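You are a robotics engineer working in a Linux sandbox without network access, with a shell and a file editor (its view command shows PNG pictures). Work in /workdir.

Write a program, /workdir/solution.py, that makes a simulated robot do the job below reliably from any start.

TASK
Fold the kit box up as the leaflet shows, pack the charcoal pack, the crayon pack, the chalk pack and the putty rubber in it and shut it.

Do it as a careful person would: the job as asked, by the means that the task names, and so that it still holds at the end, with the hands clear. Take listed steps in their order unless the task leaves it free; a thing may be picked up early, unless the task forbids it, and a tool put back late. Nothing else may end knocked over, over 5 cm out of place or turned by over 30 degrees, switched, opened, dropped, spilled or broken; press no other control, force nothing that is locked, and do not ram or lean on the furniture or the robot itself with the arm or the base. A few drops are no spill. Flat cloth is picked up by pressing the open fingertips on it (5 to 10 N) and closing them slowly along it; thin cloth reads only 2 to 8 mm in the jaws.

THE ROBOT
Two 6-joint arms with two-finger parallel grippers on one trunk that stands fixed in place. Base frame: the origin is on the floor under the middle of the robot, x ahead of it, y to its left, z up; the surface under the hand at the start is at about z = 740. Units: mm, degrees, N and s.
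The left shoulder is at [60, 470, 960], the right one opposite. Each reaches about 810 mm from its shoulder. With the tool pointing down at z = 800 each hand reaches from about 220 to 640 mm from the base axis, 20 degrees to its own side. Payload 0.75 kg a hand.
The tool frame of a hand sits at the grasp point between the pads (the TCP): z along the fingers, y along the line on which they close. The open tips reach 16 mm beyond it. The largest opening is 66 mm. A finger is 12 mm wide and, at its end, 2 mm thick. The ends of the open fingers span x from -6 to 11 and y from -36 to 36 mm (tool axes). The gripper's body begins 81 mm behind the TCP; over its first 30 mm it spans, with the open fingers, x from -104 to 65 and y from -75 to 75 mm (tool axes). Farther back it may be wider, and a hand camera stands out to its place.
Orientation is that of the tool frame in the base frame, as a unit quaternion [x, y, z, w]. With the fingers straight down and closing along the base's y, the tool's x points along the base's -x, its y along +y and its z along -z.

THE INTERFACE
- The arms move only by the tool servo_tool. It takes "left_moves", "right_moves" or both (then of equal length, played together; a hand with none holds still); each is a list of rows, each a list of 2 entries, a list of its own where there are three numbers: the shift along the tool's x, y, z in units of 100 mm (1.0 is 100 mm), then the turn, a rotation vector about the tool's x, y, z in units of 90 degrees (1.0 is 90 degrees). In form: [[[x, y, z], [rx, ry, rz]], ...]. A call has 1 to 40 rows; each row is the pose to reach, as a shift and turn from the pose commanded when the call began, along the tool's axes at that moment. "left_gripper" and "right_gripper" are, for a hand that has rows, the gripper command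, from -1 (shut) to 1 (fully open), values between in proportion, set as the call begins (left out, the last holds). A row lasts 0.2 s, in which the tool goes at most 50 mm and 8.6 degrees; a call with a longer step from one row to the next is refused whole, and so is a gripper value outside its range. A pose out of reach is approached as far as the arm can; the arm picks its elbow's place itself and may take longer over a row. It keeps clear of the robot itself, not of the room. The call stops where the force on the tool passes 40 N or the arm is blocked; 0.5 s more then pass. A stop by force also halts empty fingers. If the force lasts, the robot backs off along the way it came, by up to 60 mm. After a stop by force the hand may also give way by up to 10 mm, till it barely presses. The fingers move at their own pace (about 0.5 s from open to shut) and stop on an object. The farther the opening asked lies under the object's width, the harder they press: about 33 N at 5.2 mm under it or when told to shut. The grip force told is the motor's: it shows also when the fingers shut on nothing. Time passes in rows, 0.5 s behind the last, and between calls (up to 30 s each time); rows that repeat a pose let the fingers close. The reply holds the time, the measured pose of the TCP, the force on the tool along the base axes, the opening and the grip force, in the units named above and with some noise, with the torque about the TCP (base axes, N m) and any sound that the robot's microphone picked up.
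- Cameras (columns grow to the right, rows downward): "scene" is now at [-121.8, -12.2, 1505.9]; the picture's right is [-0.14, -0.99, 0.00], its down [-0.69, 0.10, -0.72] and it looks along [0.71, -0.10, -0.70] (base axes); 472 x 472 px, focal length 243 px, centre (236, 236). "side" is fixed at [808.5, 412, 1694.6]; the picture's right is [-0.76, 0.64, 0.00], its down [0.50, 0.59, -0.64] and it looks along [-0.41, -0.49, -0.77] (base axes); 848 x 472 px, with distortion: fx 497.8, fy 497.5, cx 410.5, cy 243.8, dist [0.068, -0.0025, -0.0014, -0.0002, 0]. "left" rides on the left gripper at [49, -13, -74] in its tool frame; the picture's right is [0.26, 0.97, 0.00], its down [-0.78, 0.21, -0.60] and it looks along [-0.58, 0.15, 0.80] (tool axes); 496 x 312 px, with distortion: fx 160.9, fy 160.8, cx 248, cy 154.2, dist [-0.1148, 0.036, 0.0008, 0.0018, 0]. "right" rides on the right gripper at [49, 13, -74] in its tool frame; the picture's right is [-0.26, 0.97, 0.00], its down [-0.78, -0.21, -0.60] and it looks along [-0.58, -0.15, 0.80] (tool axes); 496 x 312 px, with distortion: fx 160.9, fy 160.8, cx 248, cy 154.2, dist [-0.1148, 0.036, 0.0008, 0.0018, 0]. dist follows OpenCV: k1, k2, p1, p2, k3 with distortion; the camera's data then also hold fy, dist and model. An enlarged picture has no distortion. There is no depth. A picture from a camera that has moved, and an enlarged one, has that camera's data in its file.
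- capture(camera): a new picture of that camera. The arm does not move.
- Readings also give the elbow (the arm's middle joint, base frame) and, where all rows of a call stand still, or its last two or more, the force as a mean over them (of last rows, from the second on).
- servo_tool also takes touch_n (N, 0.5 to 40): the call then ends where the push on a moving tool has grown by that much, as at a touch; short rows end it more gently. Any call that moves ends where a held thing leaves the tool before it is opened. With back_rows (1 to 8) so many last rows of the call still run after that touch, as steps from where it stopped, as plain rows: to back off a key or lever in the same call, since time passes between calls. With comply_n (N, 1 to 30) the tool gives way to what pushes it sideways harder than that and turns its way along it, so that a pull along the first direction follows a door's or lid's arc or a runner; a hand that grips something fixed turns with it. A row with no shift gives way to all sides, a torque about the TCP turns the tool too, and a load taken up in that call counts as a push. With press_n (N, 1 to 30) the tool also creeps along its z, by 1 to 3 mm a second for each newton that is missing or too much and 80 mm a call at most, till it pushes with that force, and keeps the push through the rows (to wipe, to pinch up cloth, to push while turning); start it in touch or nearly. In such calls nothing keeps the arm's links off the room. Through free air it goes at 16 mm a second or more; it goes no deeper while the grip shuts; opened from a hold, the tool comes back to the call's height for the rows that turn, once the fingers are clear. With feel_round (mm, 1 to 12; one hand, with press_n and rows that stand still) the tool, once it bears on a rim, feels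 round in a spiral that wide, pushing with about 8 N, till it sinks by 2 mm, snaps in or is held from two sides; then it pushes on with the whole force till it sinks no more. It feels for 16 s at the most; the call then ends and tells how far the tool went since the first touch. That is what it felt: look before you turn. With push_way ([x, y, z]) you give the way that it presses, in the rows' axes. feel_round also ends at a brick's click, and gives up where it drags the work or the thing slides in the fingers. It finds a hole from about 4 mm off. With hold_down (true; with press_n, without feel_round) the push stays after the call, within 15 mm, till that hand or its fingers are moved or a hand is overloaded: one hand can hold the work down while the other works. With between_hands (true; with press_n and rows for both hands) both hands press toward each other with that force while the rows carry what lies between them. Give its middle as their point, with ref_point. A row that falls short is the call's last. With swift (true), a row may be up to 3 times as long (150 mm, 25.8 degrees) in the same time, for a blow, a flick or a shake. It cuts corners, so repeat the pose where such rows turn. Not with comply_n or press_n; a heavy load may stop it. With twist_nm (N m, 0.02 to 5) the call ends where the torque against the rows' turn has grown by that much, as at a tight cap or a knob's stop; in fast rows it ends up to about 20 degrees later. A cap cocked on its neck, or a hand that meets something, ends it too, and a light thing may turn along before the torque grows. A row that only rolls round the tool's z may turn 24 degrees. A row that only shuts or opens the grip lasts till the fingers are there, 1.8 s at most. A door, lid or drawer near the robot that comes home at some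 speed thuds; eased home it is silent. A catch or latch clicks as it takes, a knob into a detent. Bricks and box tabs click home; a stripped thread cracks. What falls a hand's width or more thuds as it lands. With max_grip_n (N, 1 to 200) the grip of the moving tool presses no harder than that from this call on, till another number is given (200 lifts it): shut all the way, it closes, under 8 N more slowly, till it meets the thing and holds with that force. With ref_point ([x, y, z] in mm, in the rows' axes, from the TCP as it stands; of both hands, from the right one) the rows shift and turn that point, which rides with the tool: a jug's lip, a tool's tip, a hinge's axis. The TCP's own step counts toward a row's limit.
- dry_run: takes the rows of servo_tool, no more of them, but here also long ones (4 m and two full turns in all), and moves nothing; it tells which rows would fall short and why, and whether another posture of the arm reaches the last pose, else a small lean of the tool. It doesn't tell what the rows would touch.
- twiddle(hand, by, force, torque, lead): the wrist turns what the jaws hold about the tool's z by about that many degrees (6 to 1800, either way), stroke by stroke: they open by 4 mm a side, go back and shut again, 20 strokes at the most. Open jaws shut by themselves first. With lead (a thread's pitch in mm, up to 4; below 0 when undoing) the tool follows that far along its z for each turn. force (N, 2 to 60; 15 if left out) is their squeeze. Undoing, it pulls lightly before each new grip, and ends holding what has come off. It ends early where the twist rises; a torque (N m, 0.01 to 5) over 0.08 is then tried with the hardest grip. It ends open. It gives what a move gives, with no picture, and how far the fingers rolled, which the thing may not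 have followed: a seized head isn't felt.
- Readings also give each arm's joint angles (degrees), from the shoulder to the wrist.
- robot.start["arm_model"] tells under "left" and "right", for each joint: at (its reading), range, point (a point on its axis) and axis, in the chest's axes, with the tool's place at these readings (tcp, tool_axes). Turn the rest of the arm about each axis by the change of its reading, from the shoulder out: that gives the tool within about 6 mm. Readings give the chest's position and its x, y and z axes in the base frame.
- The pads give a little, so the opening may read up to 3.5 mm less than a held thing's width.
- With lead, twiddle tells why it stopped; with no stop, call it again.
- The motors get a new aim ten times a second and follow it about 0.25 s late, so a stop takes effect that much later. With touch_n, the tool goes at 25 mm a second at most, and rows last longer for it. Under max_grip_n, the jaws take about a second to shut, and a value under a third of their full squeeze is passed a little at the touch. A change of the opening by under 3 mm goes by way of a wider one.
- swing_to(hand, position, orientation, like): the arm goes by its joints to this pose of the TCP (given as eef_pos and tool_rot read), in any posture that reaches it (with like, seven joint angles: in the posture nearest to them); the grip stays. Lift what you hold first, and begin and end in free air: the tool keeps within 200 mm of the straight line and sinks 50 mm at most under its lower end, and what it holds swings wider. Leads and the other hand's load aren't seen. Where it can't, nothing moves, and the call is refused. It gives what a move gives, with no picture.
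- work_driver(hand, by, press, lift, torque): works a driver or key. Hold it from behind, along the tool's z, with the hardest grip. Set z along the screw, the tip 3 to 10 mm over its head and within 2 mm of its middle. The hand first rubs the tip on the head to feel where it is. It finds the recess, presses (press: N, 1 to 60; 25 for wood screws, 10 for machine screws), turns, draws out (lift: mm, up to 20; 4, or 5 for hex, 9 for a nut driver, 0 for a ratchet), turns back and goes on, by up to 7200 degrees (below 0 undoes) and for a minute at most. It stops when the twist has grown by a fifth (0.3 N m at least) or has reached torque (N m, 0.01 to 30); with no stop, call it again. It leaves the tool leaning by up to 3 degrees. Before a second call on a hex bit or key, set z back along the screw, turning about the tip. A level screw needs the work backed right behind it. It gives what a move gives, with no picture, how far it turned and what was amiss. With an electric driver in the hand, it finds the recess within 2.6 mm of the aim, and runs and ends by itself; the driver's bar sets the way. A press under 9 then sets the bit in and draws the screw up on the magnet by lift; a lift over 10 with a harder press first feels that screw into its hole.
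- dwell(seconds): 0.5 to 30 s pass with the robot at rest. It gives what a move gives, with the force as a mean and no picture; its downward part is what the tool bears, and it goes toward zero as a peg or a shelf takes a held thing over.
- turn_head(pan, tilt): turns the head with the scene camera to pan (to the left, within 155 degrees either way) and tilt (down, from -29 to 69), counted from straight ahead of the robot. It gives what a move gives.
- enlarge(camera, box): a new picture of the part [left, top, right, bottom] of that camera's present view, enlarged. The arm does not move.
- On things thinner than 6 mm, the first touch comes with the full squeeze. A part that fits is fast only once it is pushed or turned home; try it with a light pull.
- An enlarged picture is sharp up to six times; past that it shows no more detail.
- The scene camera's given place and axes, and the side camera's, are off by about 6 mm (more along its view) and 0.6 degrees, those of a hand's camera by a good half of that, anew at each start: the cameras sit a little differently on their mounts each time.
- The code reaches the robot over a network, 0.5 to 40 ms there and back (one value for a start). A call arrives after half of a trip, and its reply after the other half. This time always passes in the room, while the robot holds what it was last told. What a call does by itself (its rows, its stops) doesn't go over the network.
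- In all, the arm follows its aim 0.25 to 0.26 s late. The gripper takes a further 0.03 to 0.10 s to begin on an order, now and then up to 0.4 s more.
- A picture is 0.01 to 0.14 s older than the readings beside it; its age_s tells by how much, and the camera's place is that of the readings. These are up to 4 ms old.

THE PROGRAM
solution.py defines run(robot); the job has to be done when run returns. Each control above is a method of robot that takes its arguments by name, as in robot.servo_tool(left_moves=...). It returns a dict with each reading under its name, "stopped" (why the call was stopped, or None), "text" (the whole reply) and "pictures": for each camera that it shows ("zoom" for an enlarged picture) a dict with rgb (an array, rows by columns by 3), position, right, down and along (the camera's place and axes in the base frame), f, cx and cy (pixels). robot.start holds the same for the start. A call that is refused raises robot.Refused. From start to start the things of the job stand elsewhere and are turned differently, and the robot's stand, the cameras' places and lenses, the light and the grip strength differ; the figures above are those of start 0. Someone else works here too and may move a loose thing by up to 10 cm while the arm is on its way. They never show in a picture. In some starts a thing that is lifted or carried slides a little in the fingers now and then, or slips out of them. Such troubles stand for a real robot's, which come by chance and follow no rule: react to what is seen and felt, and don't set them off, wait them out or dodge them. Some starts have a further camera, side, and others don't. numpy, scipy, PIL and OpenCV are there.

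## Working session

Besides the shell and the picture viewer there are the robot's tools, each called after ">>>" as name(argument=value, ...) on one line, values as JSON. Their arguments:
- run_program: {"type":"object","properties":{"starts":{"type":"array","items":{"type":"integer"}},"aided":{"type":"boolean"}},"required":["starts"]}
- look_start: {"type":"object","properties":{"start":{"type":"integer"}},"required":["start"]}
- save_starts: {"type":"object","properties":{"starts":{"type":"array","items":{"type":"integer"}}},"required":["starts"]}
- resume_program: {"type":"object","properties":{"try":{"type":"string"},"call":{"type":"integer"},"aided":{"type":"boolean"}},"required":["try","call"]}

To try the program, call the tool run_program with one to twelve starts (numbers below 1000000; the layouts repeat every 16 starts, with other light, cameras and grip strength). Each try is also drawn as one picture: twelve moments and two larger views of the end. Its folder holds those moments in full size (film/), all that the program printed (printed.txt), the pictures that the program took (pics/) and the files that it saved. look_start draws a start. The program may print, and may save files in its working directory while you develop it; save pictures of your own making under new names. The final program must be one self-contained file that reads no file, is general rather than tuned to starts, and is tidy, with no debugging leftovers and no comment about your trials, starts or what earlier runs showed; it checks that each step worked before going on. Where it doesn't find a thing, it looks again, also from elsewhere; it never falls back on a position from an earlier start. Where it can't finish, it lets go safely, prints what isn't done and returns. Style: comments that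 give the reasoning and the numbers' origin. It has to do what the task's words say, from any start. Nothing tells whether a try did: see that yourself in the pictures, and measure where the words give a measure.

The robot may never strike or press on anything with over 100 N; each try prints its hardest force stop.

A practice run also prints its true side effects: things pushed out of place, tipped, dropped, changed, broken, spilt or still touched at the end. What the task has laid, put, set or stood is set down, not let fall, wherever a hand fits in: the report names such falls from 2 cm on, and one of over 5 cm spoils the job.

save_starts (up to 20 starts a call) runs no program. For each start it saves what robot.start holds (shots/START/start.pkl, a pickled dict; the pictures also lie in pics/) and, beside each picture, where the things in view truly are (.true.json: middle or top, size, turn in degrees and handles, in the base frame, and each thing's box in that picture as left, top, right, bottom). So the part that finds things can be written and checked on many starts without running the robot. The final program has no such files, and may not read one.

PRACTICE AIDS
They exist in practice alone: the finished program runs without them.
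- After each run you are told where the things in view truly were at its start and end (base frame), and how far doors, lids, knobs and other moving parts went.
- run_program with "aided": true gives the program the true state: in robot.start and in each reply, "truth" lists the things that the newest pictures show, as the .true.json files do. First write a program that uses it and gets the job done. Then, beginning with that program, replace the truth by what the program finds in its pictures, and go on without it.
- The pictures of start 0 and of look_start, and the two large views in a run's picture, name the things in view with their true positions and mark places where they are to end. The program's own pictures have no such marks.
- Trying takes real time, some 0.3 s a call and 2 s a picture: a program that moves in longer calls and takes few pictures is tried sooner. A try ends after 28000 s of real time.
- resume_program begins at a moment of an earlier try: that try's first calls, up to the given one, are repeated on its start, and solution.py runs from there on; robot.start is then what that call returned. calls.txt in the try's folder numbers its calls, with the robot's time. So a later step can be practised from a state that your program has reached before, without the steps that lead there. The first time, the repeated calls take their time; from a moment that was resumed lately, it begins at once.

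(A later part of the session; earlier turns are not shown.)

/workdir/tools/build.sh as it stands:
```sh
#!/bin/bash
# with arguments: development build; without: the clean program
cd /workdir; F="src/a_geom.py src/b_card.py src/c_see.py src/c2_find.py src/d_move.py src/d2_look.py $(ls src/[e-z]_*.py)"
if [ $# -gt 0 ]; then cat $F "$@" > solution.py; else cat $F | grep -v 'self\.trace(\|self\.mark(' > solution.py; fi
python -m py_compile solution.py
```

>>> resume_program(try="082_start494", call=657, aided=true)

```text
start 494: the program ran to its end; ended at 1887 s after 257 calls; force stops 0; side effects: none; picture: runs/085_start494/film.png
truly, at the start (base frame, mm): kit box middle [289.0, 89.0, 741.0], turned -172.0 degrees; charcoal pack middle [420.0, 333.0, 749.0], turned 113.0 degrees; kit box inside top [290.0, 87.0, 743.0], turned -172.0 degrees; crayon pack middle [588.0, 266.0, 748.0], turned 69.0 degrees; chalk pack middle [471.0, -418.0, 750.0], turned -138.0 degrees; putty rubber middle [308.0, -384.0, 749.0], turned 37.0 degrees; kit box left front ear middle [393.0, 232.0, 741.0], turned to -0.0 degrees (shut 90.0, open 0.0); kit box left side middle [411.0, 106.0, 741.0], turned to 0.0 degrees (shut 90.0, open 0.0); kit box lid middle [325.0, -160.0, 741.0], turned to 0.0 degrees (shut 90.0, open 0.0); kit box left lid wing middle [437.0, -148.0, 741.0], turned to 0.0 degrees (shut 90.0, open 0.0); kit box front wall middle [271.0, 216.0, 741.0], turned to -0.0 degrees (shut 90.0, open 0.0); kit box lid flap middle [341.0, -277.0, 741.0], turned to 0.0 degrees (shut 90.0, open 0.0); kit box wall top middle [267.0, 245.0, 741.0], turned to -0.0 degrees (shut 90.0, open 0.0); kit box inner wall middle [263.0, 274.0, 741.0],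 turned to 0.0 degrees (shut 90.0, open 0.0); kit box right lid wing middle [213.0, -179.0, 741.0], turned to 0.0 degrees (shut 90.0, open 0.0); kit box back wall middle [307.0, -38.0, 741.0], turned to -0.0 degrees (shut 90.0, open 0.0)
truly, at the end (base frame, mm): kit box middle [411.0, 37.0, 741.0], turned 178.0 degrees; charcoal pack middle [411.0, 86.0, 752.0], turned 177.0 degrees; kit box inside top [411.0, 35.0, 743.0], turned 178.0 degrees; crayon pack middle [396.0, 29.0, 751.0], turned -3.0 degrees; chalk pack middle [441.0, -23.0, 753.0], turned 4.0 degrees; putty rubber middle [362.0, -19.0, 752.0], turned 91.0 degrees
truly, parts that move: kit box left front ear turns from 90 (shut) to 0 (open) degrees: -0 at the start, -0 to 89.6 on the way, 89.6 at the end; kit box left side turns from 90 (shut) to 0 (open) degrees: 0 at the start, 0 to 90 on the way, 89.9 at the end; kit box lid turns from 90 (shut) to 0 (open) degrees: 0 at the start, -3.4 to 91.6 on the way, 91.6 at the end; kit box left lid wing turns from 90 (shut) to 0 (open) degrees: 0 at the start, 0 to 102.2 on the way, 102.1 at the end; kit box front wall turns from 90 (shut) to 0 (open) degrees: -0 at the start, -0 to 89.8 on the way, 89.5 at the end; kit box lid flap turns from 90 (shut) to 0 (open) degrees: 0 at the start, 0 to 105.1 on the way, 88.6 at the end; kit box wall top turns from 90 (shut) to 0 (open) degrees: -0 at the start, -0 to 91.6 on the way, 91.4 at the end; kit box inner wall turns from 90 (shut) to 0 (open) degrees: 0 at the start, 0 to 87.8 on the way, 87.8 at the end
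```

```bash
cd /workdir; cut -c1-210 runs/085_start494/trace.txt | grep -v confirm
```

```text
[33] look [411.  34.] 178 err [-0.7  0.7] -0.1 | side+ 90/90 | side- 90/90 | front ear+ 90/90 | front ear- 90/? | back ear+ 85/84 | back ear- 85/85 | front 89/90 | top 90/92 | inner 90/88 | wing+ 96/96 | wing- 
[40] look [411.  34.] 178 err [-0.8  0.9] -0.0
   ears back ear+ 85.0/(83.6, 40) back ear- 85.1/(85.0, 40) wing+ 96.5/(96.1, 40) wing- 102.9/(102.2, 40)
table
  (185.0, np.float64(-604.0), np.float64(596.0))
  leaflet
  (array([586.2, -22. ]), array([56.7, -5.7]))
  char [404. 460.] err [-3.  0.] 1 z 749.0 tilt 0
  cray [552. 420.] err [-3.  4.] 0 z 748.0 tilt 0
  chal [ 476. -420.] err [ 5. -2.] -2 z 750.0 tilt 0
  putt [ 372. -440.] err [ 2. -1.] 30 z 749.0 tilt 0
== 40 t=1477 real=85 pack the charcoal pack
[42] measure char [406. 463.] err [-1.2  3.4] 2 z 749.0 tilt 0
[45] l gripped charcoal pack: e [ 1.  1. -1.] F [-1.  1.  5.] w 34.6 g 19
[49] l laid: e [ 2.  1. -0.] F [ 1. -1.  7.] w 34.5 g 18
[53] measure char [412.  81.] err [0.9 1.9] 1 z 752.0 tilt 0
== 53 t=1501 real=118 pack the crayon pack
[56] measure cray [552. 418.] err [-3.   2.3] 0 z 748.0 tilt 0
[59] l gripped crayon pack: e [ 2. -0. -4.] F [ 0. -0.  5.] w 50.6 g 17
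[63] l laid: e [ 3.  1. -2.] F [-2.  3.  6.] w 50.6 g 16
[67] measure cray [395.  27.] err [-0.   1.4] -0 z 751.0 tilt 0
== 67 t=1525 real=145 pack the chalk pack
[70] measure chal [ 471. -417.] err [0.  1.4] 1 z 750.0 tilt 0
[73] r gripped chalk pack: e [ 1.  1. -2.] F [1. 1. 4.] w 43.3 g 16
[77] r laid: e [ 1.  1. -2.] F [1. 1. 4.] w 43.3 g 16
[81] measure chal [436. -38.] err [ 0.  -0.2] 1 z 753.0 tilt 0
== 81 t=1550 real=171 pack the putty rubber
[83] measure putt [ 370. -439.] err [0.3 0.1] -0 z 749.0 tilt 0
[85] measure putt [ 369. -439.] err [-0.7 -0.5] 1 z 749.0 tilt 0
[88] r gripped putty rubber: e [1. 0. 0.] F [-3. -1.  6.] w 39.4 g 18
[92] r laid: e [ 1. -0. -1.] F [-1. -0.  7.] w 39.4 g 18
[96] measure putt [363. -31.] err [-0.4  1.5] -0 z 752.0 tilt 0
== 96 t=1581 real=203 count the packs
[104] look [411.  37.] 178 err [-0.4  1.6] 0.0
   ears back ear+ 82.5/(83.6, 104) back ear- 83.5/(85.0, 102) wing+ 96.5/(96.1, 104) wing- 103.0/(102.2, 104)
[111] r pushed: e [-1. -0.  1.] F [ -7. -11.  -3.] w 0.0 g 21 back ear+=70
[118] r pushed: e [ 0. -1.  1.] F [-12. -14.  -3.] w 0.0 g 20 back ear-=71
[127] look [411.  36.] 178 err [-0.   1.4] 0.0 | back ear+ 82/70 | back ear- 82/71
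   ears back ear+ 63.5/(69.5, 127) back ear- 69.5/(71.3, 127) wing+ 97.1/(96.1, 127) wing- 103.3/(102.2, 127)
== 127 t=1628 real=261 nudge back ear+, nudge back ear-
[139] r held 104 by -2.1 N: e [ 1. -2. -1.] F [3. 1. 2.] w 0.0 g 22 back ear+=106 side+=89
[150] look [411.  37.] 178 err [0.3 1.6] 0.1 | back ear+ 89/84
   ears back ear+ 83.5/(84.5, 150) back ear- 70.0/(71.3, 150) wing+ 97.1/(96.2, 150) wing- 103.0/(102.2, 142)
== 150 t=1672 real=319 nudge back ear-
[162] r held 104 by -4.0 N: e [-1. -1. -0.] F [5. 2. 3.] w 0.0 g 21 back ear-=105 side-=90
[173] look [411.  37.] 178 err [0.3 1.1] 0.1 | back ear- 86/86
   ears back ear+ 83.5/(84.5, 173) back ear- 85.5/(85.8, 173) wing+ 96.5/(96.2, 173) wing- 102.6/(102.2, 165)
== 173 t=1716 real=369 lift the lid
[182] r pinched: e [-0. -0. -1.] F [3. 4. 3.] w 2.4 g 15 back=0 lid=-0
[185] r lifted: e [-0. -1.  0.] F [ 5.  9. -1.] w 2.4 g 15 lid=9 wing+=96 wing-=102 tilt 1
[197] look [411.  37.] 178 err [0.5 1.1] 0.1 | back 12/12 | lid -3/-3
   ears back ear+ 83.5/(84.5, 197) back ear- 85.5/(85.8, 197) wing+ 96.6/(96.2, 195) wing- 102.6/(102.2, 197)
== 197 t=1762 real=426 shut the lid
[207] r swung: e [-1. -0.  0.] F [5. 7. 4.] w 0.0 g 21 back=90 lid=59 flap=79
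[211] l taken: e [-2. -1. -2.] F [ 4. -2.  0.] w 64.2 g 0 back=90 lid=63 flap=81
[215] r stop: e [ 0.  1. -1.] F [8. 6. 3.] w 45.2 g 0 back=90 lid=63 flap=82
[218] l bent: e [-2. -1.  0.] F [ 8. -8.  1.] w 45.1 g 1 back=89 lid=64 flap=102
[220] l tucked: e [-2. -1. -0.] F [-2.  1.  4.] w 42.3 g 0 back=90 lid=80 flap=105
[223] l opened: e [-0.  1.  1.] F [-9.  8. -3.] w 64.0 g 0 back=90 lid=80 flap=96
[225] l home: e [ 1. -1. -4.] F [ 0. -2.  4.] w 64.0 g 0 back=90 lid=91 flap=89
[237] look [411.  38.] 178 err [0.2 1. ] 0.3 | back ear+ 84/90 | back ear- 85/90 | back 90/90 | lid 87/91 | flap 79/89
   ears back ear+ 84.0/(89.6, 237) back ear- 85.4/(89.6, 236) wing+ 96.6/(96.0, 237) wing- 102.6/(102.1, 237)
== 237 t=1846 real=527 press the lid
[242] l pressed: e [ 1. -3. -7.] F [ 3. -3.  2.] w 30.1 g 0 back=90 lid=92 flap=89
[252] look [411.  38.] 178 err [-0.   0.9] 0.3 | back ear+ 84/? | back ear- 85/? | lid 88/92 | flap 79/89
   ears back ear+ 84.3/(89.6, 237) back ear- 85.5/(89.6, 236) wing+ 96.6/(96.0, 252) wing- 102.6/(102.1, 252)
The box is packed and shut.
== 254 t=1887 real=565 end
```

```bash
cd /workdir && export OMP_NUM_THREADS=1 OPENBLAS_NUM_THREADS=1 && tools/build.sh && diff old/solution_082.py solution.py; awk 'length > 120 {print FILENAME": "FNR}' solution.py; grep -n "truth\|pickle\|open(\|trace(" solution.py; python -m pyflakes solution.py 2>&1 | head; timeout 400 python tools/mock2.py 2 2>&1 | tail -8
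```

```text
206a207
> BACK_EARS = 'back ear+', 'back ear-'
710a712,722
> def ear_angle(view, pose, box, name):
>     """The angle of a back ear, which has little outline against the table, from its cut edge; None if that is not seen.
> 
>     Coming from outside over the plain back wall, the edge is the first dark step, half the card's thickness early.
>     """
>     angles, edge = np.arange(60, 101), np.linspace((147, 132), (137, 156), 25) * [np.sign(PANELS[name][1][0]), 1]
>     points = np.array([[trial.on(name, *point) for point in edge] for trial in (box.but({name: a}) for a in angles)])
>     light = sample(view.colours, view.pixels(pose, points))[..., 2].mean(1)
>     return next(iter(angles[2:][light[:-2] - light[2:] > .1] + 1.5), None)
> 
> 
746c758
<         corners = np.int32((view.pixels(pose, trial.corners()) - low) / step * 16)
---
>         corners = np.int32(np.clip((view.pixels(pose, trial.corners()) - low) / step, -999, 999) * 16)
1184a1197
>                 self.note_ears(views[0])
1188a1202,1209
>     def note_ears(self, view):
>         """From the packing on, and while the back wall is low, the scene camera looks along the back ears."""
>         box = self.known.box
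>         for name in BACK_EARS:
>             if self.stowed and box.angles['back'] < 20 and box.angles[name] > 70:
>                 angle = ear_angle(view, view.pose(self.known.state), box, name)
>                 self.known.set_crease(name, angle or box.angles[name], 1)
> 
1573c1594
<         self.held_move(hand, spot, [pose(angle) for angle in np.linspace(held, wanted - 25, 6)], step=14)
---
>         self.held_move(hand, spot, [pose(angle) for angle in np.linspace(held, max(wanted - 25, start), 6)], step=14)
1833c1854
<         self.unsettle('back ear+', 'back ear-')
---
>         self.unsettle(*BACK_EARS)
2280c2301
<         self.unsettle('back ear+', 'back ear-', 'wing+', 'wing-')
---
>         self.unsettle(*BACK_EARS, 'wing+', 'wing-')
2316c2337
<         # An ear that stands out by 15 degrees jams the rising wall.  The packs leave just room to take up its play.
---
>         # An ear that stands out by 10 degrees jams the rising wall.  The packs leave just room to take up its play.
2319,2320c2340
<                   for name in ('back ear+', 'back ear-')
<                   if angles[name] < 80 + 5 * lifts and self.tries['nudge ' + name] <= lifts]
---
>                   for name in BACK_EARS if angles[name] < 82 + 3 * lifts and self.tries['nudge ' + name] <= lifts]
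python3.13: No module named pyflakes
The box is packed and shut.
mock ok, t= 1203.0999999999995 calls 647
```

```bash
cd /workdir && cp solution.py old/solution_086.py && rm -rf old/src_086 && cp -r src old/src_086 && ls runs | grep -c "start50[1-9]\|start51[0-2]"
```

```text
0
```

>>> run_program(starts=[501,502,503,504,505,506,507,508,509,510,511,512])

```text
start 501: the program ran to its end; ended at 1552 s after 721 calls; force stops 0; side effects: none; picture: runs/086_start501/film.png
truly, at the start (base frame, mm): kit box middle [416.0, 188.0, 741.0], turned 151.0 degrees; charcoal pack middle [418.0, 579.0, 749.0], turned 127.0 degrees; kit box inside top [415.0, 187.0, 743.0], turned 151.0 degrees; crayon pack middle [333.0, 430.0, 748.0], turned -155.0 degrees; chalk pack middle [442.0, -405.0, 750.0], turned -169.0 degrees; putty rubber middle [396.0, -217.0, 749.0], turned -33.0 degrees; kit box right front ear middle [370.0, 359.0, 741.0], turned to -0.0 degrees (shut 90.0, open 0.0); kit box inner wall middle [507.0, 352.0, 741.0], turned to -0.0 degrees (shut 90.0, open 0.0); kit box wall top middle [493.0, 326.0, 741.0], turned to -0.0 degrees (shut 90.0, open 0.0); kit box front wall middle [478.0, 300.0, 741.0], turned to -0.0 degrees (shut 90.0, open 0.0); kit box lid middle [293.0, -31.0, 741.0], turned to 0.0 degrees (shut 90.0, open 0.0); kit box right lid wing middle [193.0, 21.0, 741.0], turned to 0.0 degrees (shut 90.0, open 0.0); kit box left lid wing middle [390.0, -89.0, 741.0], turned to 0.0 degrees (shut 90.0, open 0.0); kit box back wall middle [353.0, 76.0, 741.0], turned to -0.0 degrees (shut 90.0, open 0.0); kit box lid flap middle [235.0, -135.0, 741.0], turned to 0.0 degrees (shut 90.0, open 0.0); kit box right side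 middle [308.0, 248.0, 741.0], turned to 0.0 degrees (shut 90.0, open 0.0)
truly, at the end (base frame, mm): kit box middle [416.0, 33.0, 741.0], turned 180.0 degrees; charcoal pack middle [415.0, 80.0, 752.0], turned -1.0 degrees; kit box inside top [416.0, 31.0, 743.0], turned 180.0 degrees; crayon pack middle [405.0, 24.0, 751.0], turned -180.0 degrees; chalk pack middle [449.0, -38.0, 753.0], turned -179.0 degrees; putty rubber middle [370.0, -39.0, 752.0], turned -89.0 degrees
truly, parts that move: kit box right front ear turns from 90 (shut) to 0 (open) degrees: -0 at the start, -59.8 to 149.5 on the way, 89.6 at the end; kit box inner wall turns from 90 (shut) to 0 (open) degrees: -0 at the start, -0 to 111.1 on the way, 89.4 at the end; kit box wall top turns from 90 (shut) to 0 (open) degrees: -0 at the start, -1.2 to 97.2 on the way, 89.9 at the end; kit box front wall turns from 90 (shut) to 0 (open) degrees: -0 at the start, -0.3 to 90.5 on the way, 89.5 at the end; kit box lid turns from 90 (shut) to 0 (open) degrees: 0 at the start, -3.4 to 93.3 on the way, 93.2 at the end; kit box right lid wing turns from 90 (shut) to 0 (open) degrees: 0 at the start, 0 to 156.6 on the way, 92.5 at the end; kit box left lid wing turns from 90 (shut) to 0 (open) degrees: 0 at the start, 0 to 172 on the way, 102 at the end; kit box back wall turns from 90 (shut) to 0 (open) degrees: -0 at the start, -0.5 to 90.5 on the way, 87.7 at the end
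The box is packed and shut.

start 502: the program ran to its end; ended at 1851 s after 841 calls; force stops 0; side effects: none; picture: runs/086_start502/film.png
truly, at the start (base frame, mm): kit box middle [377.0, 61.0, 741.0], turned 176.0 degrees; charcoal pack middle [265.0, 505.0, 749.0], turned 141.0 degrees; kit box inside top [377.0, 59.0, 743.0], turned 176.0 degrees; crayon pack middle [601.0, 361.0, 748.0], turned -72.0 degrees; chalk pack middle [523.0, -375.0, 750.0], turned -121.0 degrees; putty rubber middle [437.0, -392.0, 749.0], turned -117.0 degrees; kit box front wall middle [385.0, 189.0, 741.0], turned to -0.0 degrees (shut 90.0, open 0.0); kit box right front ear middle [262.0, 195.0, 741.0], turned to -0.0 degrees (shut 90.0, open 0.0); kit box right back ear middle [247.0, -59.0, 741.0], turned to 0.0 degrees (shut 90.0, open 0.0); kit box wall top middle [387.0, 218.0, 741.0], turned to -0.0 degrees (shut 90.0, open 0.0); kit box right lid wing middle [249.0, -187.0, 741.0], turned to 0.0 degrees (shut 90.0, open 0.0); kit box right side middle [254.0, 68.0, 741.0], turned to 0.0 degrees (shut 90.0, open 0.0); kit box inner wall middle [389.0, 248.0, 741.0], turned to 0.0 degrees (shut 90.0, open 0.0); kit box back wall middle [369.0, -67.0, 741.0], turned to -0.0 degrees (shut 90.0, open 0.0); kit box lid middle [362.0, -190.0, 741.0], turned to 0.0 degrees (shut 90.0, open 0.0); kit box left front ear middle [508.0, 180.0, 741.0], turned to -0.0 degrees (shut 90.0, open 0.0)
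truly, at the end (base frame, mm): kit box middle [413.0, 42.0, 741.0], turned 178.0 degrees; charcoal pack middle [413.0, 89.0, 752.0], turned 178.0 degrees; kit box inside top [413.0, 40.0, 743.0], turned 178.0 degrees; crayon pack middle [399.0, 32.0, 751.0], turned 178.0 degrees; chalk pack middle [441.0, -31.0, 753.0], turned -2.0 degrees; putty rubber middle [365.0, -24.0, 752.0], turned -92.0 degrees
truly, parts that move: kit box front wall turns from 90 (shut) to 0 (open) degrees: -0 at the start, -0.7 to 91 on the way, 89.5 at the end; kit box right front ear turns from 90 (shut) to 0 (open) degrees: -0 at the start, -71.6 to 149.8 on the way, 89.6 at the end; kit box right back ear turns from 90 (shut) to 0 (open) degrees: 0 at the start, -71.6 to 147.7 on the way, 89.5 at the end; kit box wall top turns from 90 (shut) to 0 (open) degrees: -0 at the start, -0 to 98.3 on the way, 90.6 at the end; kit box right lid wing turns from 90 (shut) to 0 (open) degrees: 0 at the start, 0 to 172 on the way, 100.3 at the end; kit box right side turns from 90 (shut) to 0 (open) degrees: 0 at the start, 0 to 158.8 on the way, 90.4 at the end; kit box inner wall turns from 90 (shut) to 0 (open) degrees: 0 at the start, -0.1 to 110.5 on the way, 88.6 at the end; kit box back wall turns from 90 (shut) to 0 (open) degrees: -0 at the start, -0.3 to 90.5 on the way, 87.7 at the end
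pack the putty rubber: the pack is not in the right hand
The box is packed and shut.

start 503: the program ran to its end; ended at 1740 s after 794 calls; force stops 0; side effects: none; picture: runs/086_start503/film.png
truly, at the start (base frame, mm): kit box middle [398.0, 74.0, 741.0], turned 174.0 degrees; charcoal pack middle [249.0, 456.0, 749.0], turned -74.0 degrees; kit box inside top [398.0, 72.0, 743.0], turned 174.0 degrees; crayon pack middle [678.0, 278.0, 748.0], turned -144.0 degrees; chalk pack middle [302.0, -467.0, 750.0], turned 17.0 degrees; putty rubber middle [252.0, -346.0, 749.0], turned -3.0 degrees; kit box lid middle [372.0, -176.0, 741.0], turned to 0.0 degrees (shut 90.0, open 0.0); kit box back wall middle [385.0, -54.0, 741.0], turned to -0.0 degrees (shut 90.0, open 0.0); kit box right lid wing middle [260.0, -168.0, 741.0], turned to 0.0 degrees (shut 90.0, open 0.0); kit box right back ear middle [263.0, -40.0, 741.0], turned to 0.0 degrees (shut 90.0, open 0.0); kit box front wall middle [411.0, 202.0, 741.0], turned to -0.0 degrees (shut 90.0, open 0.0); kit box wall top middle [414.0, 231.0, 741.0], turned to -0.0 degrees (shut 90.0, open 0.0); kit box right front ear middle [289.0, 213.0, 741.0], turned to -0.0 degrees (shut 90.0, open 0.0); kit box inner wall middle [417.0, 261.0, 741.0], turned to 0.0 degrees (shut 90.0, open 0.0); kit box left lid wing middle [485.0, -191.0, 741.0], turned to 0.0 degrees (shut 90.0, open 0.0); kit box right side middle [276.0, 87.0, 741.0], turned to 0.0 degrees (shut 90.0, open 0.0)
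truly, at the end (base frame, mm): kit box middle [408.0, 47.0, 741.0], turned 180.0 degrees; charcoal pack middle [407.0, 100.0, 752.0], turned -178.0 degrees; kit box inside top [408.0, 46.0, 743.0], turned 180.0 degrees; crayon pack middle [394.0, 39.0, 751.0], turned 180.0 degrees; chalk pack middle [441.0, -23.0, 753.0], turned -179.0 degrees; putty rubber middle [361.0, -25.0, 752.0], turned 91.0 degrees
truly, parts that move: kit box lid turns from 90 (shut) to 0 (open) degrees: 0 at the start, -3.2 to 93.2 on the way, 93.2 at the end; kit box back wall turns from 90 (shut) to 0 (open) degrees: -0 at the start, -0.5 to 90.5 on the way, 88.2 at the end; kit box right lid wing turns from 90 (shut) to 0 (open) degrees: 0 at the start, 0 to 172 on the way, 101.2 at the end; kit box right back ear turns from 90 (shut) to 0 (open) degrees: 0 at the start, -58.3 to 147.2 on the way, 89.4 at the end; kit box front wall turns from 90 (shut) to 0 (open) degrees: -0 at the start, -1.1 to 90.9 on the way, 89.5 at the end; kit box wall top turns from 90 (shut) to 0 (open) degrees: -0 at the start, -0 to 97.6 on the way, 89.7 at the end; kit box right front ear turns from 90 (shut) to 0 (open) degrees: -0 at the start, -58.3 to 151.2 on the way, 89.6 at the end; kit box inner wall turns from 90 (shut) to 0 (open) degrees: 0 at the start, -0.1 to 110.8 on the way, 89.6 at the end
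The box is packed and shut.

start 504: the program ran to its end; ended at 1806 s after 844 calls; force stops 1, the hardest at 40 N; side effects: none; picture: runs/086_start504/film.png
truly, at the start (base frame, mm): kit box middle [393.0, 0.0, 741.0], turned -160.0 degrees; charcoal pack middle [400.0, 347.0, 749.0], turned 90.0 degrees; kit box inside top [394.0, -2.0, 743.0], turned -160.0 degrees; crayon pack middle [542.0, 307.0, 748.0], turned 141.0 degrees; chalk pack middle [425.0, -513.0, 750.0], turned 53.0 degrees; putty rubber middle [280.0, -447.0, 749.0], turned 94.0 degrees; kit box front wall middle [348.0, 120.0, 741.0], turned to -0.0 degrees (shut 90.0, open 0.0); kit box wall top middle [338.0, 148.0, 741.0], turned to -0.0 degrees (shut 90.0, open 0.0); kit box right back ear middle [323.0, -163.0, 741.0], turned to 0.0 degrees (shut 90.0, open 0.0); kit box inner wall middle [328.0, 175.0, 741.0], turned to 0.0 degrees (shut 90.0, open 0.0); kit box right lid wing middle [377.0, -279.0, 741.0], turned to 0.0 degrees (shut 90.0, open 0.0); kit box back wall middle [438.0, -120.0, 741.0], turned to -0.0 degrees (shut 90.0, open 0.0); kit box right front ear middle [233.0, 76.0, 741.0], turned to -0.0 degrees (shut 90.0, open 0.0); kit box lid middle [481.0, -236.0, 741.0], turned to 0.0 degrees (shut 90.0, open 0.0); kit box left front ear middle [464.0, 162.0, 741.0], turned to -0.0 degrees (shut 90.0, open 0.0); kit box right side middle [278.0, -43.0, 741.0], turned to 0.0 degrees (shut 90.0, open 0.0)
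truly, at the end (base frame, mm): kit box middle [410.0, 39.0, 741.0], turned -179.0 degrees; charcoal pack middle [408.0, 89.0, 752.0], turned 0.0 degrees; kit box inside top [410.0, 37.0, 743.0], turned -179.0 degrees; crayon pack middle [396.0, 30.0, 751.0], turned 2.0 degrees; chalk pack middle [443.0, -32.0, 753.0], turned -179.0 degrees; putty rubber middle [364.0, -34.0, 752.0], turned 91.0 degrees
truly, parts that move: kit box front wall turns from 90 (shut) to 0 (open) degrees: -0 at the start, -0.2 to 90.9 on the way, 89.5 at the end; kit box wall top turns from 90 (shut) to 0 (open) degrees: -0 at the start, -0.2 to 98.5 on the way, 91 at the end; kit box right back ear turns from 90 (shut) to 0 (open) degrees: 0 at the start, -78.9 to 150.8 on the way, 89.5 at the end; kit box inner wall turns from 90 (shut) to 0 (open) degrees: 0 at the start, 0 to 111.4 on the way, 88.3 at the end; kit box right lid wing turns from 90 (shut) to 0 (open) degrees: 0 at the start, 0 to 166.7 on the way, 98.3 at the end; kit box back wall turns from 90 (shut) to 0 (open) degrees: -0 at the start, -1.9 to 90.5 on the way, 87.7 at the end; kit box right front ear turns from 90 (shut) to 0 (open) degrees: -0 at the start, -78.8 to 150.6 on the way, 89.6 at the end; kit box lid turns from 90 (shut) to 0 (open) degrees: 0 at the start, -3.3 to 93.6 on the way, 93.5 at the end
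crack inner: stopped in row 2 (left hand): the force on the tool passed its limit at 40 N (the readings are from after the stop); the commanded pose is now the measured one
The box is packed and shut.

start 505: the program ran to its end; ended at 1762 s after 822 calls; force stops 2, the hardest at 40 N; side effects: none; picture: runs/086_start505/film.png
truly, at the start (base frame, mm): kit box middle [380.0, -148.0, 741.0], turned 170.0 degrees; charcoal pack middle [292.0, 291.0, 749.0], turned 125.0 degrees; kit box inside top [379.0, -149.0, 743.0], turned 170.0 degrees; crayon pack middle [406.0, 206.0, 748.0], turned 108.0 degrees; chalk pack middle [541.0, -398.0, 750.0], turned 122.0 degrees; putty rubber middle [538.0, -517.0, 749.0], turned 169.0 degrees; kit box lid middle [334.0, -395.0, 741.0], turned to 0.0 degrees (shut 90.0, open 0.0); kit box back wall middle [356.0, -274.0, 741.0], turned to -0.0 degrees (shut 90.0, open 0.0); kit box left lid wing middle [444.0, -419.0, 741.0], turned to 0.0 degrees (shut 90.0, open 0.0); kit box inner wall middle [414.0, 37.0, 741.0], turned to 0.0 degrees (shut 90.0, open 0.0); kit box wall top middle [408.0, 8.0, 741.0], turned to -0.0 degrees (shut 90.0, open 0.0); kit box left back ear middle [477.0, -295.0, 741.0], turned to 0.0 degrees (shut 90.0, open 0.0); kit box right front ear middle [282.0, 0.0, 741.0], turned to -0.0 degrees (shut 90.0, open 0.0); kit box front wall middle [403.0, -21.0, 741.0], turned to -0.0 degrees (shut 90.0, open 0.0); kit box right lid wing middle [222.0, -378.0, 741.0], turned to 0.0 degrees (shut 90.0, open 0.0); kit box lid flap middle [312.0, -511.0, 741.0], turned to 0.0 degrees (shut 90.0, open 0.0)
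truly, at the end (base frame, mm): kit box middle [410.0, 33.0, 741.0], turned 180.0 degrees; charcoal pack middle [409.0, 80.0, 752.0], turned 179.0 degrees; kit box inside top [410.0, 31.0, 743.0], turned 180.0 degrees; crayon pack middle [396.0, 27.0, 751.0], turned -2.0 degrees; chalk pack middle [440.0, -37.0, 753.0], turned 180.0 degrees; putty rubber middle [365.0, -40.0, 752.0], turned -90.0 degrees
truly, parts that move: kit box lid turns from 90 (shut) to 0 (open) degrees: 0 at the start, -3.3 to 91.5 on the way, 91.5 at the end; kit box back wall turns from 90 (shut) to 0 (open) degrees: -0 at the start, -0.5 to 90.5 on the way, 90.3 at the end; kit box left lid wing turns from 90 (shut) to 0 (open) degrees: 0 at the start, 0 to 170.8 on the way, 99.7 at the end; kit box inner wall turns from 90 (shut) to 0 (open) degrees: 0 at the start, 0 to 111 on the way, 89.9 at the end; kit box wall top turns from 90 (shut) to 0 (open) degrees: -0 at the start, -0 to 97.9 on the way, 89.3 at the end; kit box left back ear turns from 90 (shut) to 0 (open) degrees: 0 at the start, -48 to 146.5 on the way, 89.8 at the end; kit box right front ear turns from 90 (shut) to 0 (open) degrees: -0 at the start, -69.5 to 148 on the way, 89.6 at the end; kit box front wall turns from 90 (shut) to 0 (open) degrees: -0 at the start, -0.2 to 90.8 on the way, 89.5 at the end
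between steps: stopped in row 24 (right hand): the force on the tool passed its limit at 40 N (the readings are from after the stop); the commanded pose is now the measured one
fold wing+: stopped in row 22 (left hand): the force on the tool passed its limit at 40 N (the readings are from after the stop); the commanded pose is now the measured one
The box is packed and shut.

start 506: the program ran to its end; ended at 1925 s after 897 calls; force stops 0; side effects: none; picture: runs/086_start506/film.png
truly, at the start (base frame, mm): kit box middle [420.0, 89.0, 741.0], turned 162.0 degrees; charcoal pack middle [320.0, 415.0, 749.0], turned 95.0 degrees; kit box inside top [420.0, 88.0, 743.0], turned 162.0 degrees; crayon pack middle [468.0, 417.0, 748.0], turned 105.0 degrees; chalk pack middle [437.0, -373.0, 750.0], turned -15.0 degrees; putty rubber middle [661.0, -302.0, 749.0], turned 65.0 degrees; kit box right front ear middle [341.0, 248.0, 741.0], turned to -0.0 degrees (shut 90.0, open 0.0); kit box front wall middle [459.0, 212.0, 741.0], turned to -0.0 degrees (shut 90.0, open 0.0); kit box right side middle [303.0, 126.0, 741.0], turned to 0.0 degrees (shut 90.0, open 0.0); kit box wall top middle [468.0, 240.0, 741.0], turned to -0.0 degrees (shut 90.0, open 0.0); kit box lid middle [345.0, -150.0, 741.0], turned to 0.0 degrees (shut 90.0, open 0.0); kit box inner wall middle [477.0, 268.0, 741.0], turned to -0.0 degrees (shut 90.0, open 0.0); kit box back wall middle [382.0, -33.0, 741.0], turned to -0.0 degrees (shut 90.0, open 0.0); kit box right lid wing middle [236.0, -120.0, 741.0], turned to 0.0 degrees (shut 90.0, open 0.0); kit box right back ear middle [265.0, 5.0, 741.0], turned to 0.0 degrees (shut 90.0, open 0.0); kit box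 left lid wing middle [451.0, -188.0, 741.0], turned to 0.0 degrees (shut 90.0, open 0.0)
truly, at the end (base frame, mm): kit box middle [407.0, 38.0, 741.0], turned -180.0 degrees; charcoal pack middle [406.0, 87.0, 752.0], turned 2.0 degrees; kit box inside top [407.0, 37.0, 743.0], turned -180.0 degrees; crayon pack middle [393.0, 33.0, 751.0], turned -1.0 degrees; putty rubber middle [361.0, -20.0, 752.0], turned 96.0 degrees
truly, parts that move: kit box right front ear turns from 90 (shut) to 0 (open) degrees: -0 at the start, -64 to 151.1 on the way, 89.6 at the end; kit box front wall turns from 90 (shut) to 0 (open) degrees: -0 at the start, -0.8 to 91 on the way, 89.5 at the end; kit box right side turns from 90 (shut) to 0 (open) degrees: 0 at the start, 0 to 156.4 on the way, 89.4 at the end; kit box wall top turns from 90 (shut) to 0 (open) degrees: -0 at the start, -0 to 97.9 on the way, 89.9 at the end; kit box lid turns from 90 (shut) to 0 (open) degrees: 0 at the start, -3.3 to 91.1 on the way, 91.1 at the end; kit box inner wall turns from 90 (shut) to 0 (open) degrees: -0 at the start, -0 to 110.8 on the way, 89.3 at the end; kit box back wall turns from 90 (shut) to 0 (open) degrees: -0 at the start, -0.2 to 90.5 on the way, 90.2 at the end; kit box right lid wing turns from 90 (shut) to 0 (open) degrees: 0 at the start, 0 to 155.2 on the way, 91 at the end
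The box is packed and shut.

start 507: the program ran to its end; ended at 1607 s after 742 calls; force stops 0; side effects: none; picture: runs/086_start507/film.png
truly, at the start (base frame, mm): kit box middle [368.0, 75.0, 741.0], turned 173.0 degrees; charcoal pack middle [419.0, 408.0, 749.0], turned -75.0 degrees; kit box inside top [367.0, 73.0, 743.0], turned 173.0 degrees; crayon pack middle [590.0, 366.0, 748.0], turned 27.0 degrees; chalk pack middle [543.0, -333.0, 750.0], turned -97.0 degrees; putty rubber middle [280.0, -411.0, 749.0], turned 144.0 degrees; kit box front wall middle [383.0, 202.0, 741.0], turned to -0.0 degrees (shut 90.0, open 0.0); kit box wall top middle [386.0, 232.0, 741.0], turned to -0.0 degrees (shut 90.0, open 0.0); kit box inner wall middle [389.0, 261.0, 741.0], turned to -0.0 degrees (shut 90.0, open 0.0); kit box right back ear middle [231.0, -38.0, 741.0], turned to 0.0 degrees (shut 90.0, open 0.0); kit box back wall middle [353.0, -53.0, 741.0], turned to -0.0 degrees (shut 90.0, open 0.0); kit box right front ear middle [260.0, 216.0, 741.0], turned to -0.0 degrees (shut 90.0, open 0.0); kit box right lid wing middle [226.0, -165.0, 741.0], turned to 0.0 degrees (shut 90.0, open 0.0); kit box lid middle [338.0, -175.0, 741.0], turned to 0.0 degrees (shut 90.0, open 0.0); kit box left front ear middle [505.0, 187.0, 741.0], turned to -0.0 degrees (shut 90.0, open 0.0); kit box right side middle [245.0, 89.0, 741.0], turned to 0.0 degrees (shut 90.0, open 0.0)
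truly, at the end (base frame, mm): kit box middle [407.0, 32.0, 741.0], turned -179.0 degrees; charcoal pack middle [407.0, 80.0, 752.0], turned -179.0 degrees; kit box inside top [407.0, 30.0, 743.0], turned -179.0 degrees; crayon pack middle [394.0, 23.0, 751.0], turned 0.0 degrees; chalk pack middle [442.0, -40.0, 753.0], turned -179.0 degrees; putty rubber middle [364.0, -36.0, 752.0], turned 90.0 degrees
truly, parts that move: kit box front wall turns from 90 (shut) to 0 (open) degrees: -0 at the start, -0.2 to 90.7 on the way, 89.5 at the end; kit box wall top turns from 90 (shut) to 0 (open) degrees: -0 at the start, -0.6 to 97.9 on the way, 89.4 at the end; kit box inner wall turns from 90 (shut) to 0 (open) degrees: -0 at the start, -0 to 112 on the way, 89.8 at the end; kit box right back ear turns from 90 (shut) to 0 (open) degrees: 0 at the start, -59.2 to 148.2 on the way, 89.5 at the end; kit box back wall turns from 90 (shut) to 0 (open) degrees: -0 at the start, -0.4 to 90.5 on the way, 87.9 at the end; kit box right front ear turns from 90 (shut) to 0 (open) degrees: -0 at the start, -59.3 to 149.8 on the way, 89.6 at the end; kit box right lid wing turns from 90 (shut) to 0 (open) degrees: 0 at the start, 0 to 172 on the way, 102.4 at the end; kit box lid turns from 90 (shut) to 0 (open) degrees: 0 at the start, -3.3 to 93.5 on the way, 93.5 at the end
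The box is packed and shut.

start 508: the program ran to its end; ended at 1796 s after 825 calls; force stops 1, the hardest at 40 N; side effects: none; picture: runs/086_start508/film.png
truly, at the start (base frame, mm): kit box middle [316.0, 138.0, 741.0], turned -172.0 degrees; charcoal pack middle [310.0, 456.0, 749.0], turned 72.0 degrees; kit box inside top [316.0, 136.0, 743.0], turned -172.0 degrees; crayon pack middle [545.0, 149.0, 748.0], turned -88.0 degrees; chalk pack middle [290.0, -330.0, 750.0], turned 137.0 degrees; putty rubber middle [321.0, -476.0, 749.0], turned 137.0 degrees; kit box front wall middle [299.0, 265.0, 741.0], turned to -0.0 degrees (shut 90.0, open 0.0); kit box left side middle [438.0, 154.0, 741.0], turned to 0.0 degrees (shut 90.0, open 0.0); kit box left front ear middle [421.0, 281.0, 741.0], turned to -0.0 degrees (shut 90.0, open 0.0); kit box wall top middle [295.0, 295.0, 741.0], turned to -0.0 degrees (shut 90.0, open 0.0); kit box inner wall middle [291.0, 324.0, 741.0], turned to 0.0 degrees (shut 90.0, open 0.0); kit box right side middle [194.0, 121.0, 741.0], turned to 0.0 degrees (shut 90.0, open 0.0); kit box right front ear middle [177.0, 248.0, 741.0], turned to -0.0 degrees (shut 90.0, open 0.0); kit box back wall middle [333.0, 11.0, 741.0], turned to -0.0 degrees (shut 90.0, open 0.0); kit box left back ear middle [455.0, 28.0, 741.0], turned to 0.0 degrees (shut 90.0, open 0.0); kit box right lid wing middle [238.0, -130.0, 741.0], turned to 0.0 degrees (shut 90.0, open 0.0)
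truly, at the end (base frame, mm): kit box middle [401.0, 37.0, 741.0], turned -179.0 degrees; charcoal pack middle [401.0, 83.0, 752.0], turned 0.0 degrees; kit box inside top [401.0, 36.0, 743.0], turned -179.0 degrees; crayon pack middle [387.0, 27.0, 751.0], turned -179.0 degrees; chalk pack middle [437.0, -35.0, 753.0], turned -179.0 degrees; putty rubber middle [359.0, -33.0, 752.0], turned 91.0 degrees
truly, parts that move: kit box front wall turns from 90 (shut) to 0 (open) degrees: -0 at the start, -1.6 to 91 on the way, 89.5 at the end; kit box left side turns from 90 (shut) to 0 (open) degrees: 0 at the start, 0 to 159 on the way, 89.4 at the end; kit box left front ear turns from 90 (shut) to 0 (open) degrees: -0 at the start, -70.2 to 149.8 on the way, 89.6 at the end; kit box wall top turns from 90 (shut) to 0 (open) degrees: -0 at the start, -0.4 to 98.3 on the way, 90.4 at the end; kit box inner wall turns from 90 (shut) to 0 (open) degrees: 0 at the start, 0 to 111.1 on the way, 88.9 at the end; kit box right side turns from 90 (shut) to 0 (open) degrees: 0 at the start, 0 to 159.7 on the way, 89.4 at the end; kit box right front ear turns from 90 (shut) to 0 (open) degrees: -0 at the start, -74.6 to 149.5 on the way, 89.6 at the end; kit box back wall turns from 90 (shut) to 0 (open) degrees: -0 at the start, -0.7 to 90.5 on the way, 90.2 at the end
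crack inner: stopped in row 18 (left hand): the force on the tool passed its limit at 40 N (the readings are from after the stop); the commanded pose is now the measured one
The box is packed and shut.

start 509: the program ran to its end; ended at 1682 s after 783 calls; force stops 0; side effects: none; picture: runs/086_start509/film.png
truly, at the start (base frame, mm): kit box middle [373.0, -8.0, 741.0], turned -167.0 degrees; charcoal pack middle [252.0, 289.0, 749.0], turned 139.0 degrees; kit box inside top [374.0, -10.0, 743.0], turned -167.0 degrees; crayon pack middle [540.0, 289.0, 748.0], turned -119.0 degrees; chalk pack middle [427.0, -540.0, 750.0], turned 140.0 degrees; putty rubber middle [222.0, -330.0, 749.0], turned -21.0 degrees; kit box lid flap middle [459.0, -368.0, 741.0], turned to 0.0 degrees (shut 90.0, open 0.0); kit box lid middle [431.0, -252.0, 741.0], turned to 0.0 degrees (shut 90.0, open 0.0); kit box left lid wing middle [542.0, -230.0, 741.0], turned to 0.0 degrees (shut 90.0, open 0.0); kit box front wall middle [344.0, 117.0, 741.0], turned to -0.0 degrees (shut 90.0, open 0.0); kit box wall top middle [337.0, 146.0, 741.0], turned to -0.0 degrees (shut 90.0, open 0.0); kit box right lid wing middle [322.0, -282.0, 741.0], turned to 0.0 degrees (shut 90.0, open 0.0); kit box inner wall middle [330.0, 175.0, 741.0], turned to 0.0 degrees (shut 90.0, open 0.0); kit box right front ear middle [224.0, 88.0, 741.0], turned to -0.0 degrees (shut 90.0, open 0.0); kit box back wall middle [403.0, -133.0, 741.0], turned to -0.0 degrees (shut 90.0, open 0.0); kit box right side middle [254.0, -36.0, 741.0], turned to 0.0 degrees (shut 90.0, open 0.0)
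truly, at the end (base frame, mm): kit box middle [409.0, 39.0, 741.0], turned -178.0 degrees; charcoal pack middle [407.0, 87.0, 752.0], turned -179.0 degrees; kit box inside top [409.0, 37.0, 743.0], turned -178.0 degrees; crayon pack middle [392.0, 31.0, 751.0], turned -177.0 degrees; chalk pack middle [444.0, -30.0, 753.0], turned -179.0 degrees; putty rubber middle [365.0, -31.0, 752.0], turned 92.0 degrees
truly, parts that move: kit box lid flap turns from 90 (shut) to 0 (open) degrees: 0 at the start, 0 to 138 on the way, 86.5 at the end; kit box lid turns from 90 (shut) to 0 (open) degrees: 0 at the start, -3.1 to 93.5 on the way, 93.3 at the end; kit box left lid wing turns from 90 (shut) to 0 (open) degrees: 0 at the start, 0 to 172 on the way, 101.9 at the end; kit box front wall turns from 90 (shut) to 0 (open) degrees: -0 at the start, -0.2 to 91.1 on the way, 89.5 at the end; kit box wall top turns from 90 (shut) to 0 (open) degrees: -0 at the start, -0 to 98.4 on the way, 90.8 at the end; kit box right lid wing turns from 90 (shut) to 0 (open) degrees: 0 at the start, 0 to 169.1 on the way, 99.6 at the end; kit box inner wall turns from 90 (shut) to 0 (open) degrees: 0 at the start, -0.1 to 111.6 on the way, 88.4 at the end; kit box right front ear turns from 90 (shut) to 0 (open) degrees: -0 at the start, -68.5 to 152.6 on the way, 89.6 at the end
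The box is packed and shut.

start 510: the program ran to its end; ended at 1800 s after 824 calls; force stops 0; side effects: none; picture: runs/086_start510/film.png
truly, at the start (base frame, mm): kit box middle [289.0, 89.0, 741.0], turned -172.0 degrees; charcoal pack middle [420.0, 333.0, 749.0], turned 113.0 degrees; kit box inside top [290.0, 87.0, 743.0], turned -172.0 degrees; crayon pack middle [588.0, 266.0, 748.0], turned 69.0 degrees; chalk pack middle [471.0, -418.0, 750.0], turned -138.0 degrees; putty rubber middle [308.0, -384.0, 749.0], turned 37.0 degrees; kit box lid middle [325.0, -160.0, 741.0], turned to 0.0 degrees (shut 90.0, open 0.0); kit box left side middle [411.0, 106.0, 741.0], turned to 0.0 degrees (shut 90.0, open 0.0); kit box right lid wing middle [213.0, -179.0, 741.0], turned to 0.0 degrees (shut 90.0, open 0.0); kit box back wall middle [307.0, -38.0, 741.0], turned to -0.0 degrees (shut 90.0, open 0.0); kit box front wall middle [271.0, 216.0, 741.0], turned to -0.0 degrees (shut 90.0, open 0.0); kit box left lid wing middle [437.0, -148.0, 741.0], turned to 0.0 degrees (shut 90.0, open 0.0); kit box lid flap middle [341.0, -277.0, 741.0], turned to 0.0 degrees (shut 90.0, open 0.0); kit box left front ear middle [393.0, 232.0, 741.0], turned to -0.0 degrees (shut 90.0, open 0.0); kit box wall top middle [267.0, 245.0, 741.0], turned to -0.0 degrees (shut 90.0, open 0.0); kit box right back ear middle [185.0, -55.0, 741.0], turned to 0.0 degrees (shut 90.0, open 0.0)
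truly, at the end (base frame, mm): kit box middle [407.0, 39.0, 741.0], turned 179.0 degrees; charcoal pack middle [408.0, 85.0, 752.0], turned 178.0 degrees; kit box inside top [407.0, 38.0, 743.0], turned 179.0 degrees; crayon pack middle [390.0, 30.0, 751.0], turned -2.0 degrees; chalk pack middle [439.0, -34.0, 753.0], turned 179.0 degrees; putty rubber middle [359.0, -29.0, 752.0], turned 89.0 degrees
truly, parts that move: kit box lid turns from 90 (shut) to 0 (open) degrees: 0 at the start, -3.5 to 91.3 on the way, 91.3 at the end; kit box left side turns from 90 (shut) to 0 (open) degrees: 0 at the start, 0 to 158.3 on the way, 89.7 at the end; kit box right lid wing turns from 90 (shut) to 0 (open) degrees: 0 at the start, 0 to 172 on the way, 98.2 at the end; kit box back wall turns from 90 (shut) to 0 (open) degrees: -0 at the start, -0.3 to 90.5 on the way, 90.2 at the end; kit box front wall turns from 90 (shut) to 0 (open) degrees: -0 at the start, -1.1 to 90.5 on the way, 89.5 at the end; kit box left lid wing turns from 90 (shut) to 0 (open) degrees: 0 at the start, 0 to 172 on the way, 101.8 at the end; kit box lid flap turns from 90 (shut) to 0 (open) degrees: 0 at the start, 0 to 134.5 on the way, 88.9 at the end; kit box left front ear turns from 90 (shut) to 0 (open) degrees: -0 at the start, -66.2 to 149.4 on the way, 89.6 at the end
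The box is packed and shut.

start 511: the program ran to its end; ended at 1832 s after 851 calls; force stops 1, the hardest at 40 N; side effects: none; picture: runs/086_start511/film.png
truly, at the start (base frame, mm): kit box middle [326.0, 1.0, 741.0], turned -157.0 degrees; charcoal pack middle [565.0, 436.0, 749.0], turned 178.0 degrees; kit box inside top [327.0, 0.0, 743.0], turned -157.0 degrees; crayon pack middle [408.0, 352.0, 748.0], turned -4.0 degrees; chalk pack middle [343.0, -496.0, 750.0], turned -168.0 degrees; putty rubber middle [572.0, -407.0, 749.0], turned 71.0 degrees; kit box left front ear middle [390.0, 167.0, 741.0], turned to -0.0 degrees (shut 90.0, open 0.0); kit box wall top middle [265.0, 147.0, 741.0], turned to -0.0 degrees (shut 90.0, open 0.0); kit box front wall middle [276.0, 119.0, 741.0], turned to -0.0 degrees (shut 90.0, open 0.0); kit box inner wall middle [253.0, 174.0, 741.0], turned to 0.0 degrees (shut 90.0, open 0.0); kit box left side middle [440.0, 49.0, 741.0], turned to 0.0 degrees (shut 90.0, open 0.0); kit box right back ear middle [263.0, -164.0, 741.0], turned to 0.0 degrees (shut 90.0, open 0.0); kit box back wall middle [377.0, -117.0, 741.0], turned to -0.0 degrees (shut 90.0, open 0.0); kit box right front ear middle [163.0, 70.0, 741.0], turned to -0.0 degrees (shut 90.0, open 0.0); kit box right lid wing middle [322.0, -278.0, 741.0], turned to 0.0 degrees (shut 90.0, open 0.0); kit box lid middle [425.0, -230.0, 741.0], turned to 0.0 degrees (shut 90.0, open 0.0)
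truly, at the end (base frame, mm): kit box middle [416.0, 32.0, 741.0], turned 180.0 degrees; charcoal pack middle [416.0, 81.0, 752.0], turned 179.0 degrees; kit box inside top [416.0, 30.0, 743.0], turned 180.0 degrees; crayon pack middle [405.0, 22.0, 751.0], turned 0.0 degrees; chalk pack middle [445.0, -40.0, 753.0], turned 0.0 degrees
truly, parts that move: kit box left front ear turns from 90 (shut) to 0 (open) degrees: -0 at the start, -72.1 to 148.3 on the way, 89.6 at the end; kit box wall top turns from 90 (shut) to 0 (open) degrees: -0 at the start, -1.2 to 97.4 on the way, 88.4 at the end; kit box front wall turns from 90 (shut) to 0 (open) degrees: -0 at the start, -0.4 to 90.5 on the way, 89.5 at the end; kit box inner wall turns from 90 (shut) to 0 (open) degrees: 0 at the start, 0 to 111.3 on the way, 90.8 at the end; kit box left side turns from 90 (shut) to 0 (open) degrees: 0 at the start, 0 to 159 on the way, 89.9 at the end; kit box right back ear turns from 90 (shut) to 0 (open) degrees: 0 at the start, -64.8 to 148.1 on the way, 89.6 at the end; kit box back wall turns from 90 (shut) to 0 (open) degrees: -0 at the start, -0.4 to 90.5 on the way, 89.6 at the end; kit box right front ear turns from 90 (shut) to 0 (open) degrees: -0 at the start, -64.8 to 149.1 on the way, 89.6 at the end
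crack wing+: stopped in row 1 (right hand): the force on the tool passed its limit at 40 N (the readings are from after the stop); the commanded pose is now the measured one
The box is packed and shut.

start 512: the program ran to its end; ended at 1762 s after 819 calls; force stops 1, the hardest at 40 N; side effects: none; picture: runs/086_start512/film.png
truly, at the start (base frame, mm): kit box middle [452.0, -152.0, 741.0], turned -159.0 degrees; charcoal pack middle [364.0, 345.0, 749.0], turned 132.0 degrees; kit box inside top [452.0, -153.0, 743.0], turned -159.0 degrees; crayon pack middle [479.0, 149.0, 748.0], turned 43.0 degrees; chalk pack middle [350.0, -506.0, 750.0], turned 50.0 degrees; putty rubber middle [405.0, -616.0, 749.0], turned -128.0 degrees; kit box right front ear middle [292.0, -76.0, 741.0], turned to -0.0 degrees (shut 90.0, open 0.0); kit box inner wall middle [386.0, 24.0, 741.0], turned to 0.0 degrees (shut 90.0, open 0.0); kit box wall top middle [396.0, -4.0, 741.0], turned to -0.0 degrees (shut 90.0, open 0.0); kit box front wall middle [407.0, -32.0, 741.0], turned to -0.0 degrees (shut 90.0, open 0.0); kit box right back ear middle [381.0, -314.0, 741.0], turned to 0.0 degrees (shut 90.0, open 0.0); kit box right lid wing middle [435.0, -430.0, 741.0], turned to 0.0 degrees (shut 90.0, open 0.0); kit box right side middle [336.0, -195.0, 741.0], turned to 0.0 degrees (shut 90.0, open 0.0); kit box left front ear middle [522.0, 11.0, 741.0], turned to -0.0 degrees (shut 90.0, open 0.0); kit box back wall middle [497.0, -272.0, 741.0], turned to -0.0 degrees (shut 90.0, open 0.0); kit box lid middle [540.0, -387.0, 741.0], turned to 0.0 degrees (shut 90.0, open 0.0)
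truly, at the end (base frame, mm): kit box middle [401.0, 33.0, 741.0], turned -180.0 degrees; charcoal pack middle [403.0, 81.0, 752.0], turned 180.0 degrees; kit box inside top [401.0, 31.0, 743.0], turned -180.0 degrees; crayon pack middle [385.0, 28.0, 751.0], turned 1.0 degrees; chalk pack middle [429.0, -36.0, 753.0], turned 179.0 degrees; putty rubber middle [355.0, -40.0, 752.0], turned -90.0 degrees
truly, parts that move: kit box right front ear turns from 90 (shut) to 0 (open) degrees: -0 at the start, -27.9 to 152.7 on the way, 89.6 at the end; kit box inner wall turns from 90 (shut) to 0 (open) degrees: 0 at the start, 0 to 111.4 on the way, 89.4 at the end; kit box wall top turns from 90 (shut) to 0 (open) degrees: -0 at the start, -0.5 to 97.5 on the way, 89.8 at the end; kit box front wall turns from 90 (shut) to 0 (open) degrees: -0 at the start, -0.2 to 91.1 on the way, 89.5 at the end; kit box right back ear turns from 90 (shut) to 0 (open) degrees: 0 at the start, -27.9 to 151.6 on the way, 89.6 at the end; kit box right lid wing turns from 90 (shut) to 0 (open) degrees: 0 at the start, 0 to 164.5 on the way, 94.1 at the end; kit box right side turns from 90 (shut) to 0 (open) degrees: 0 at the start, 0 to 146.5 on the way, 89.5 at the end; kit box left front ear turns from 90 (shut) to 0 (open) degrees: -0 at the start, -65.2 to 151.2 on the way, 89.6 at the end
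crack wing+: stopped in row 2 (right hand): the force on the tool passed its limit at 40 N (the readings are from after the stop); the commanded pose is now the measured one
The box is packed and shut.
```

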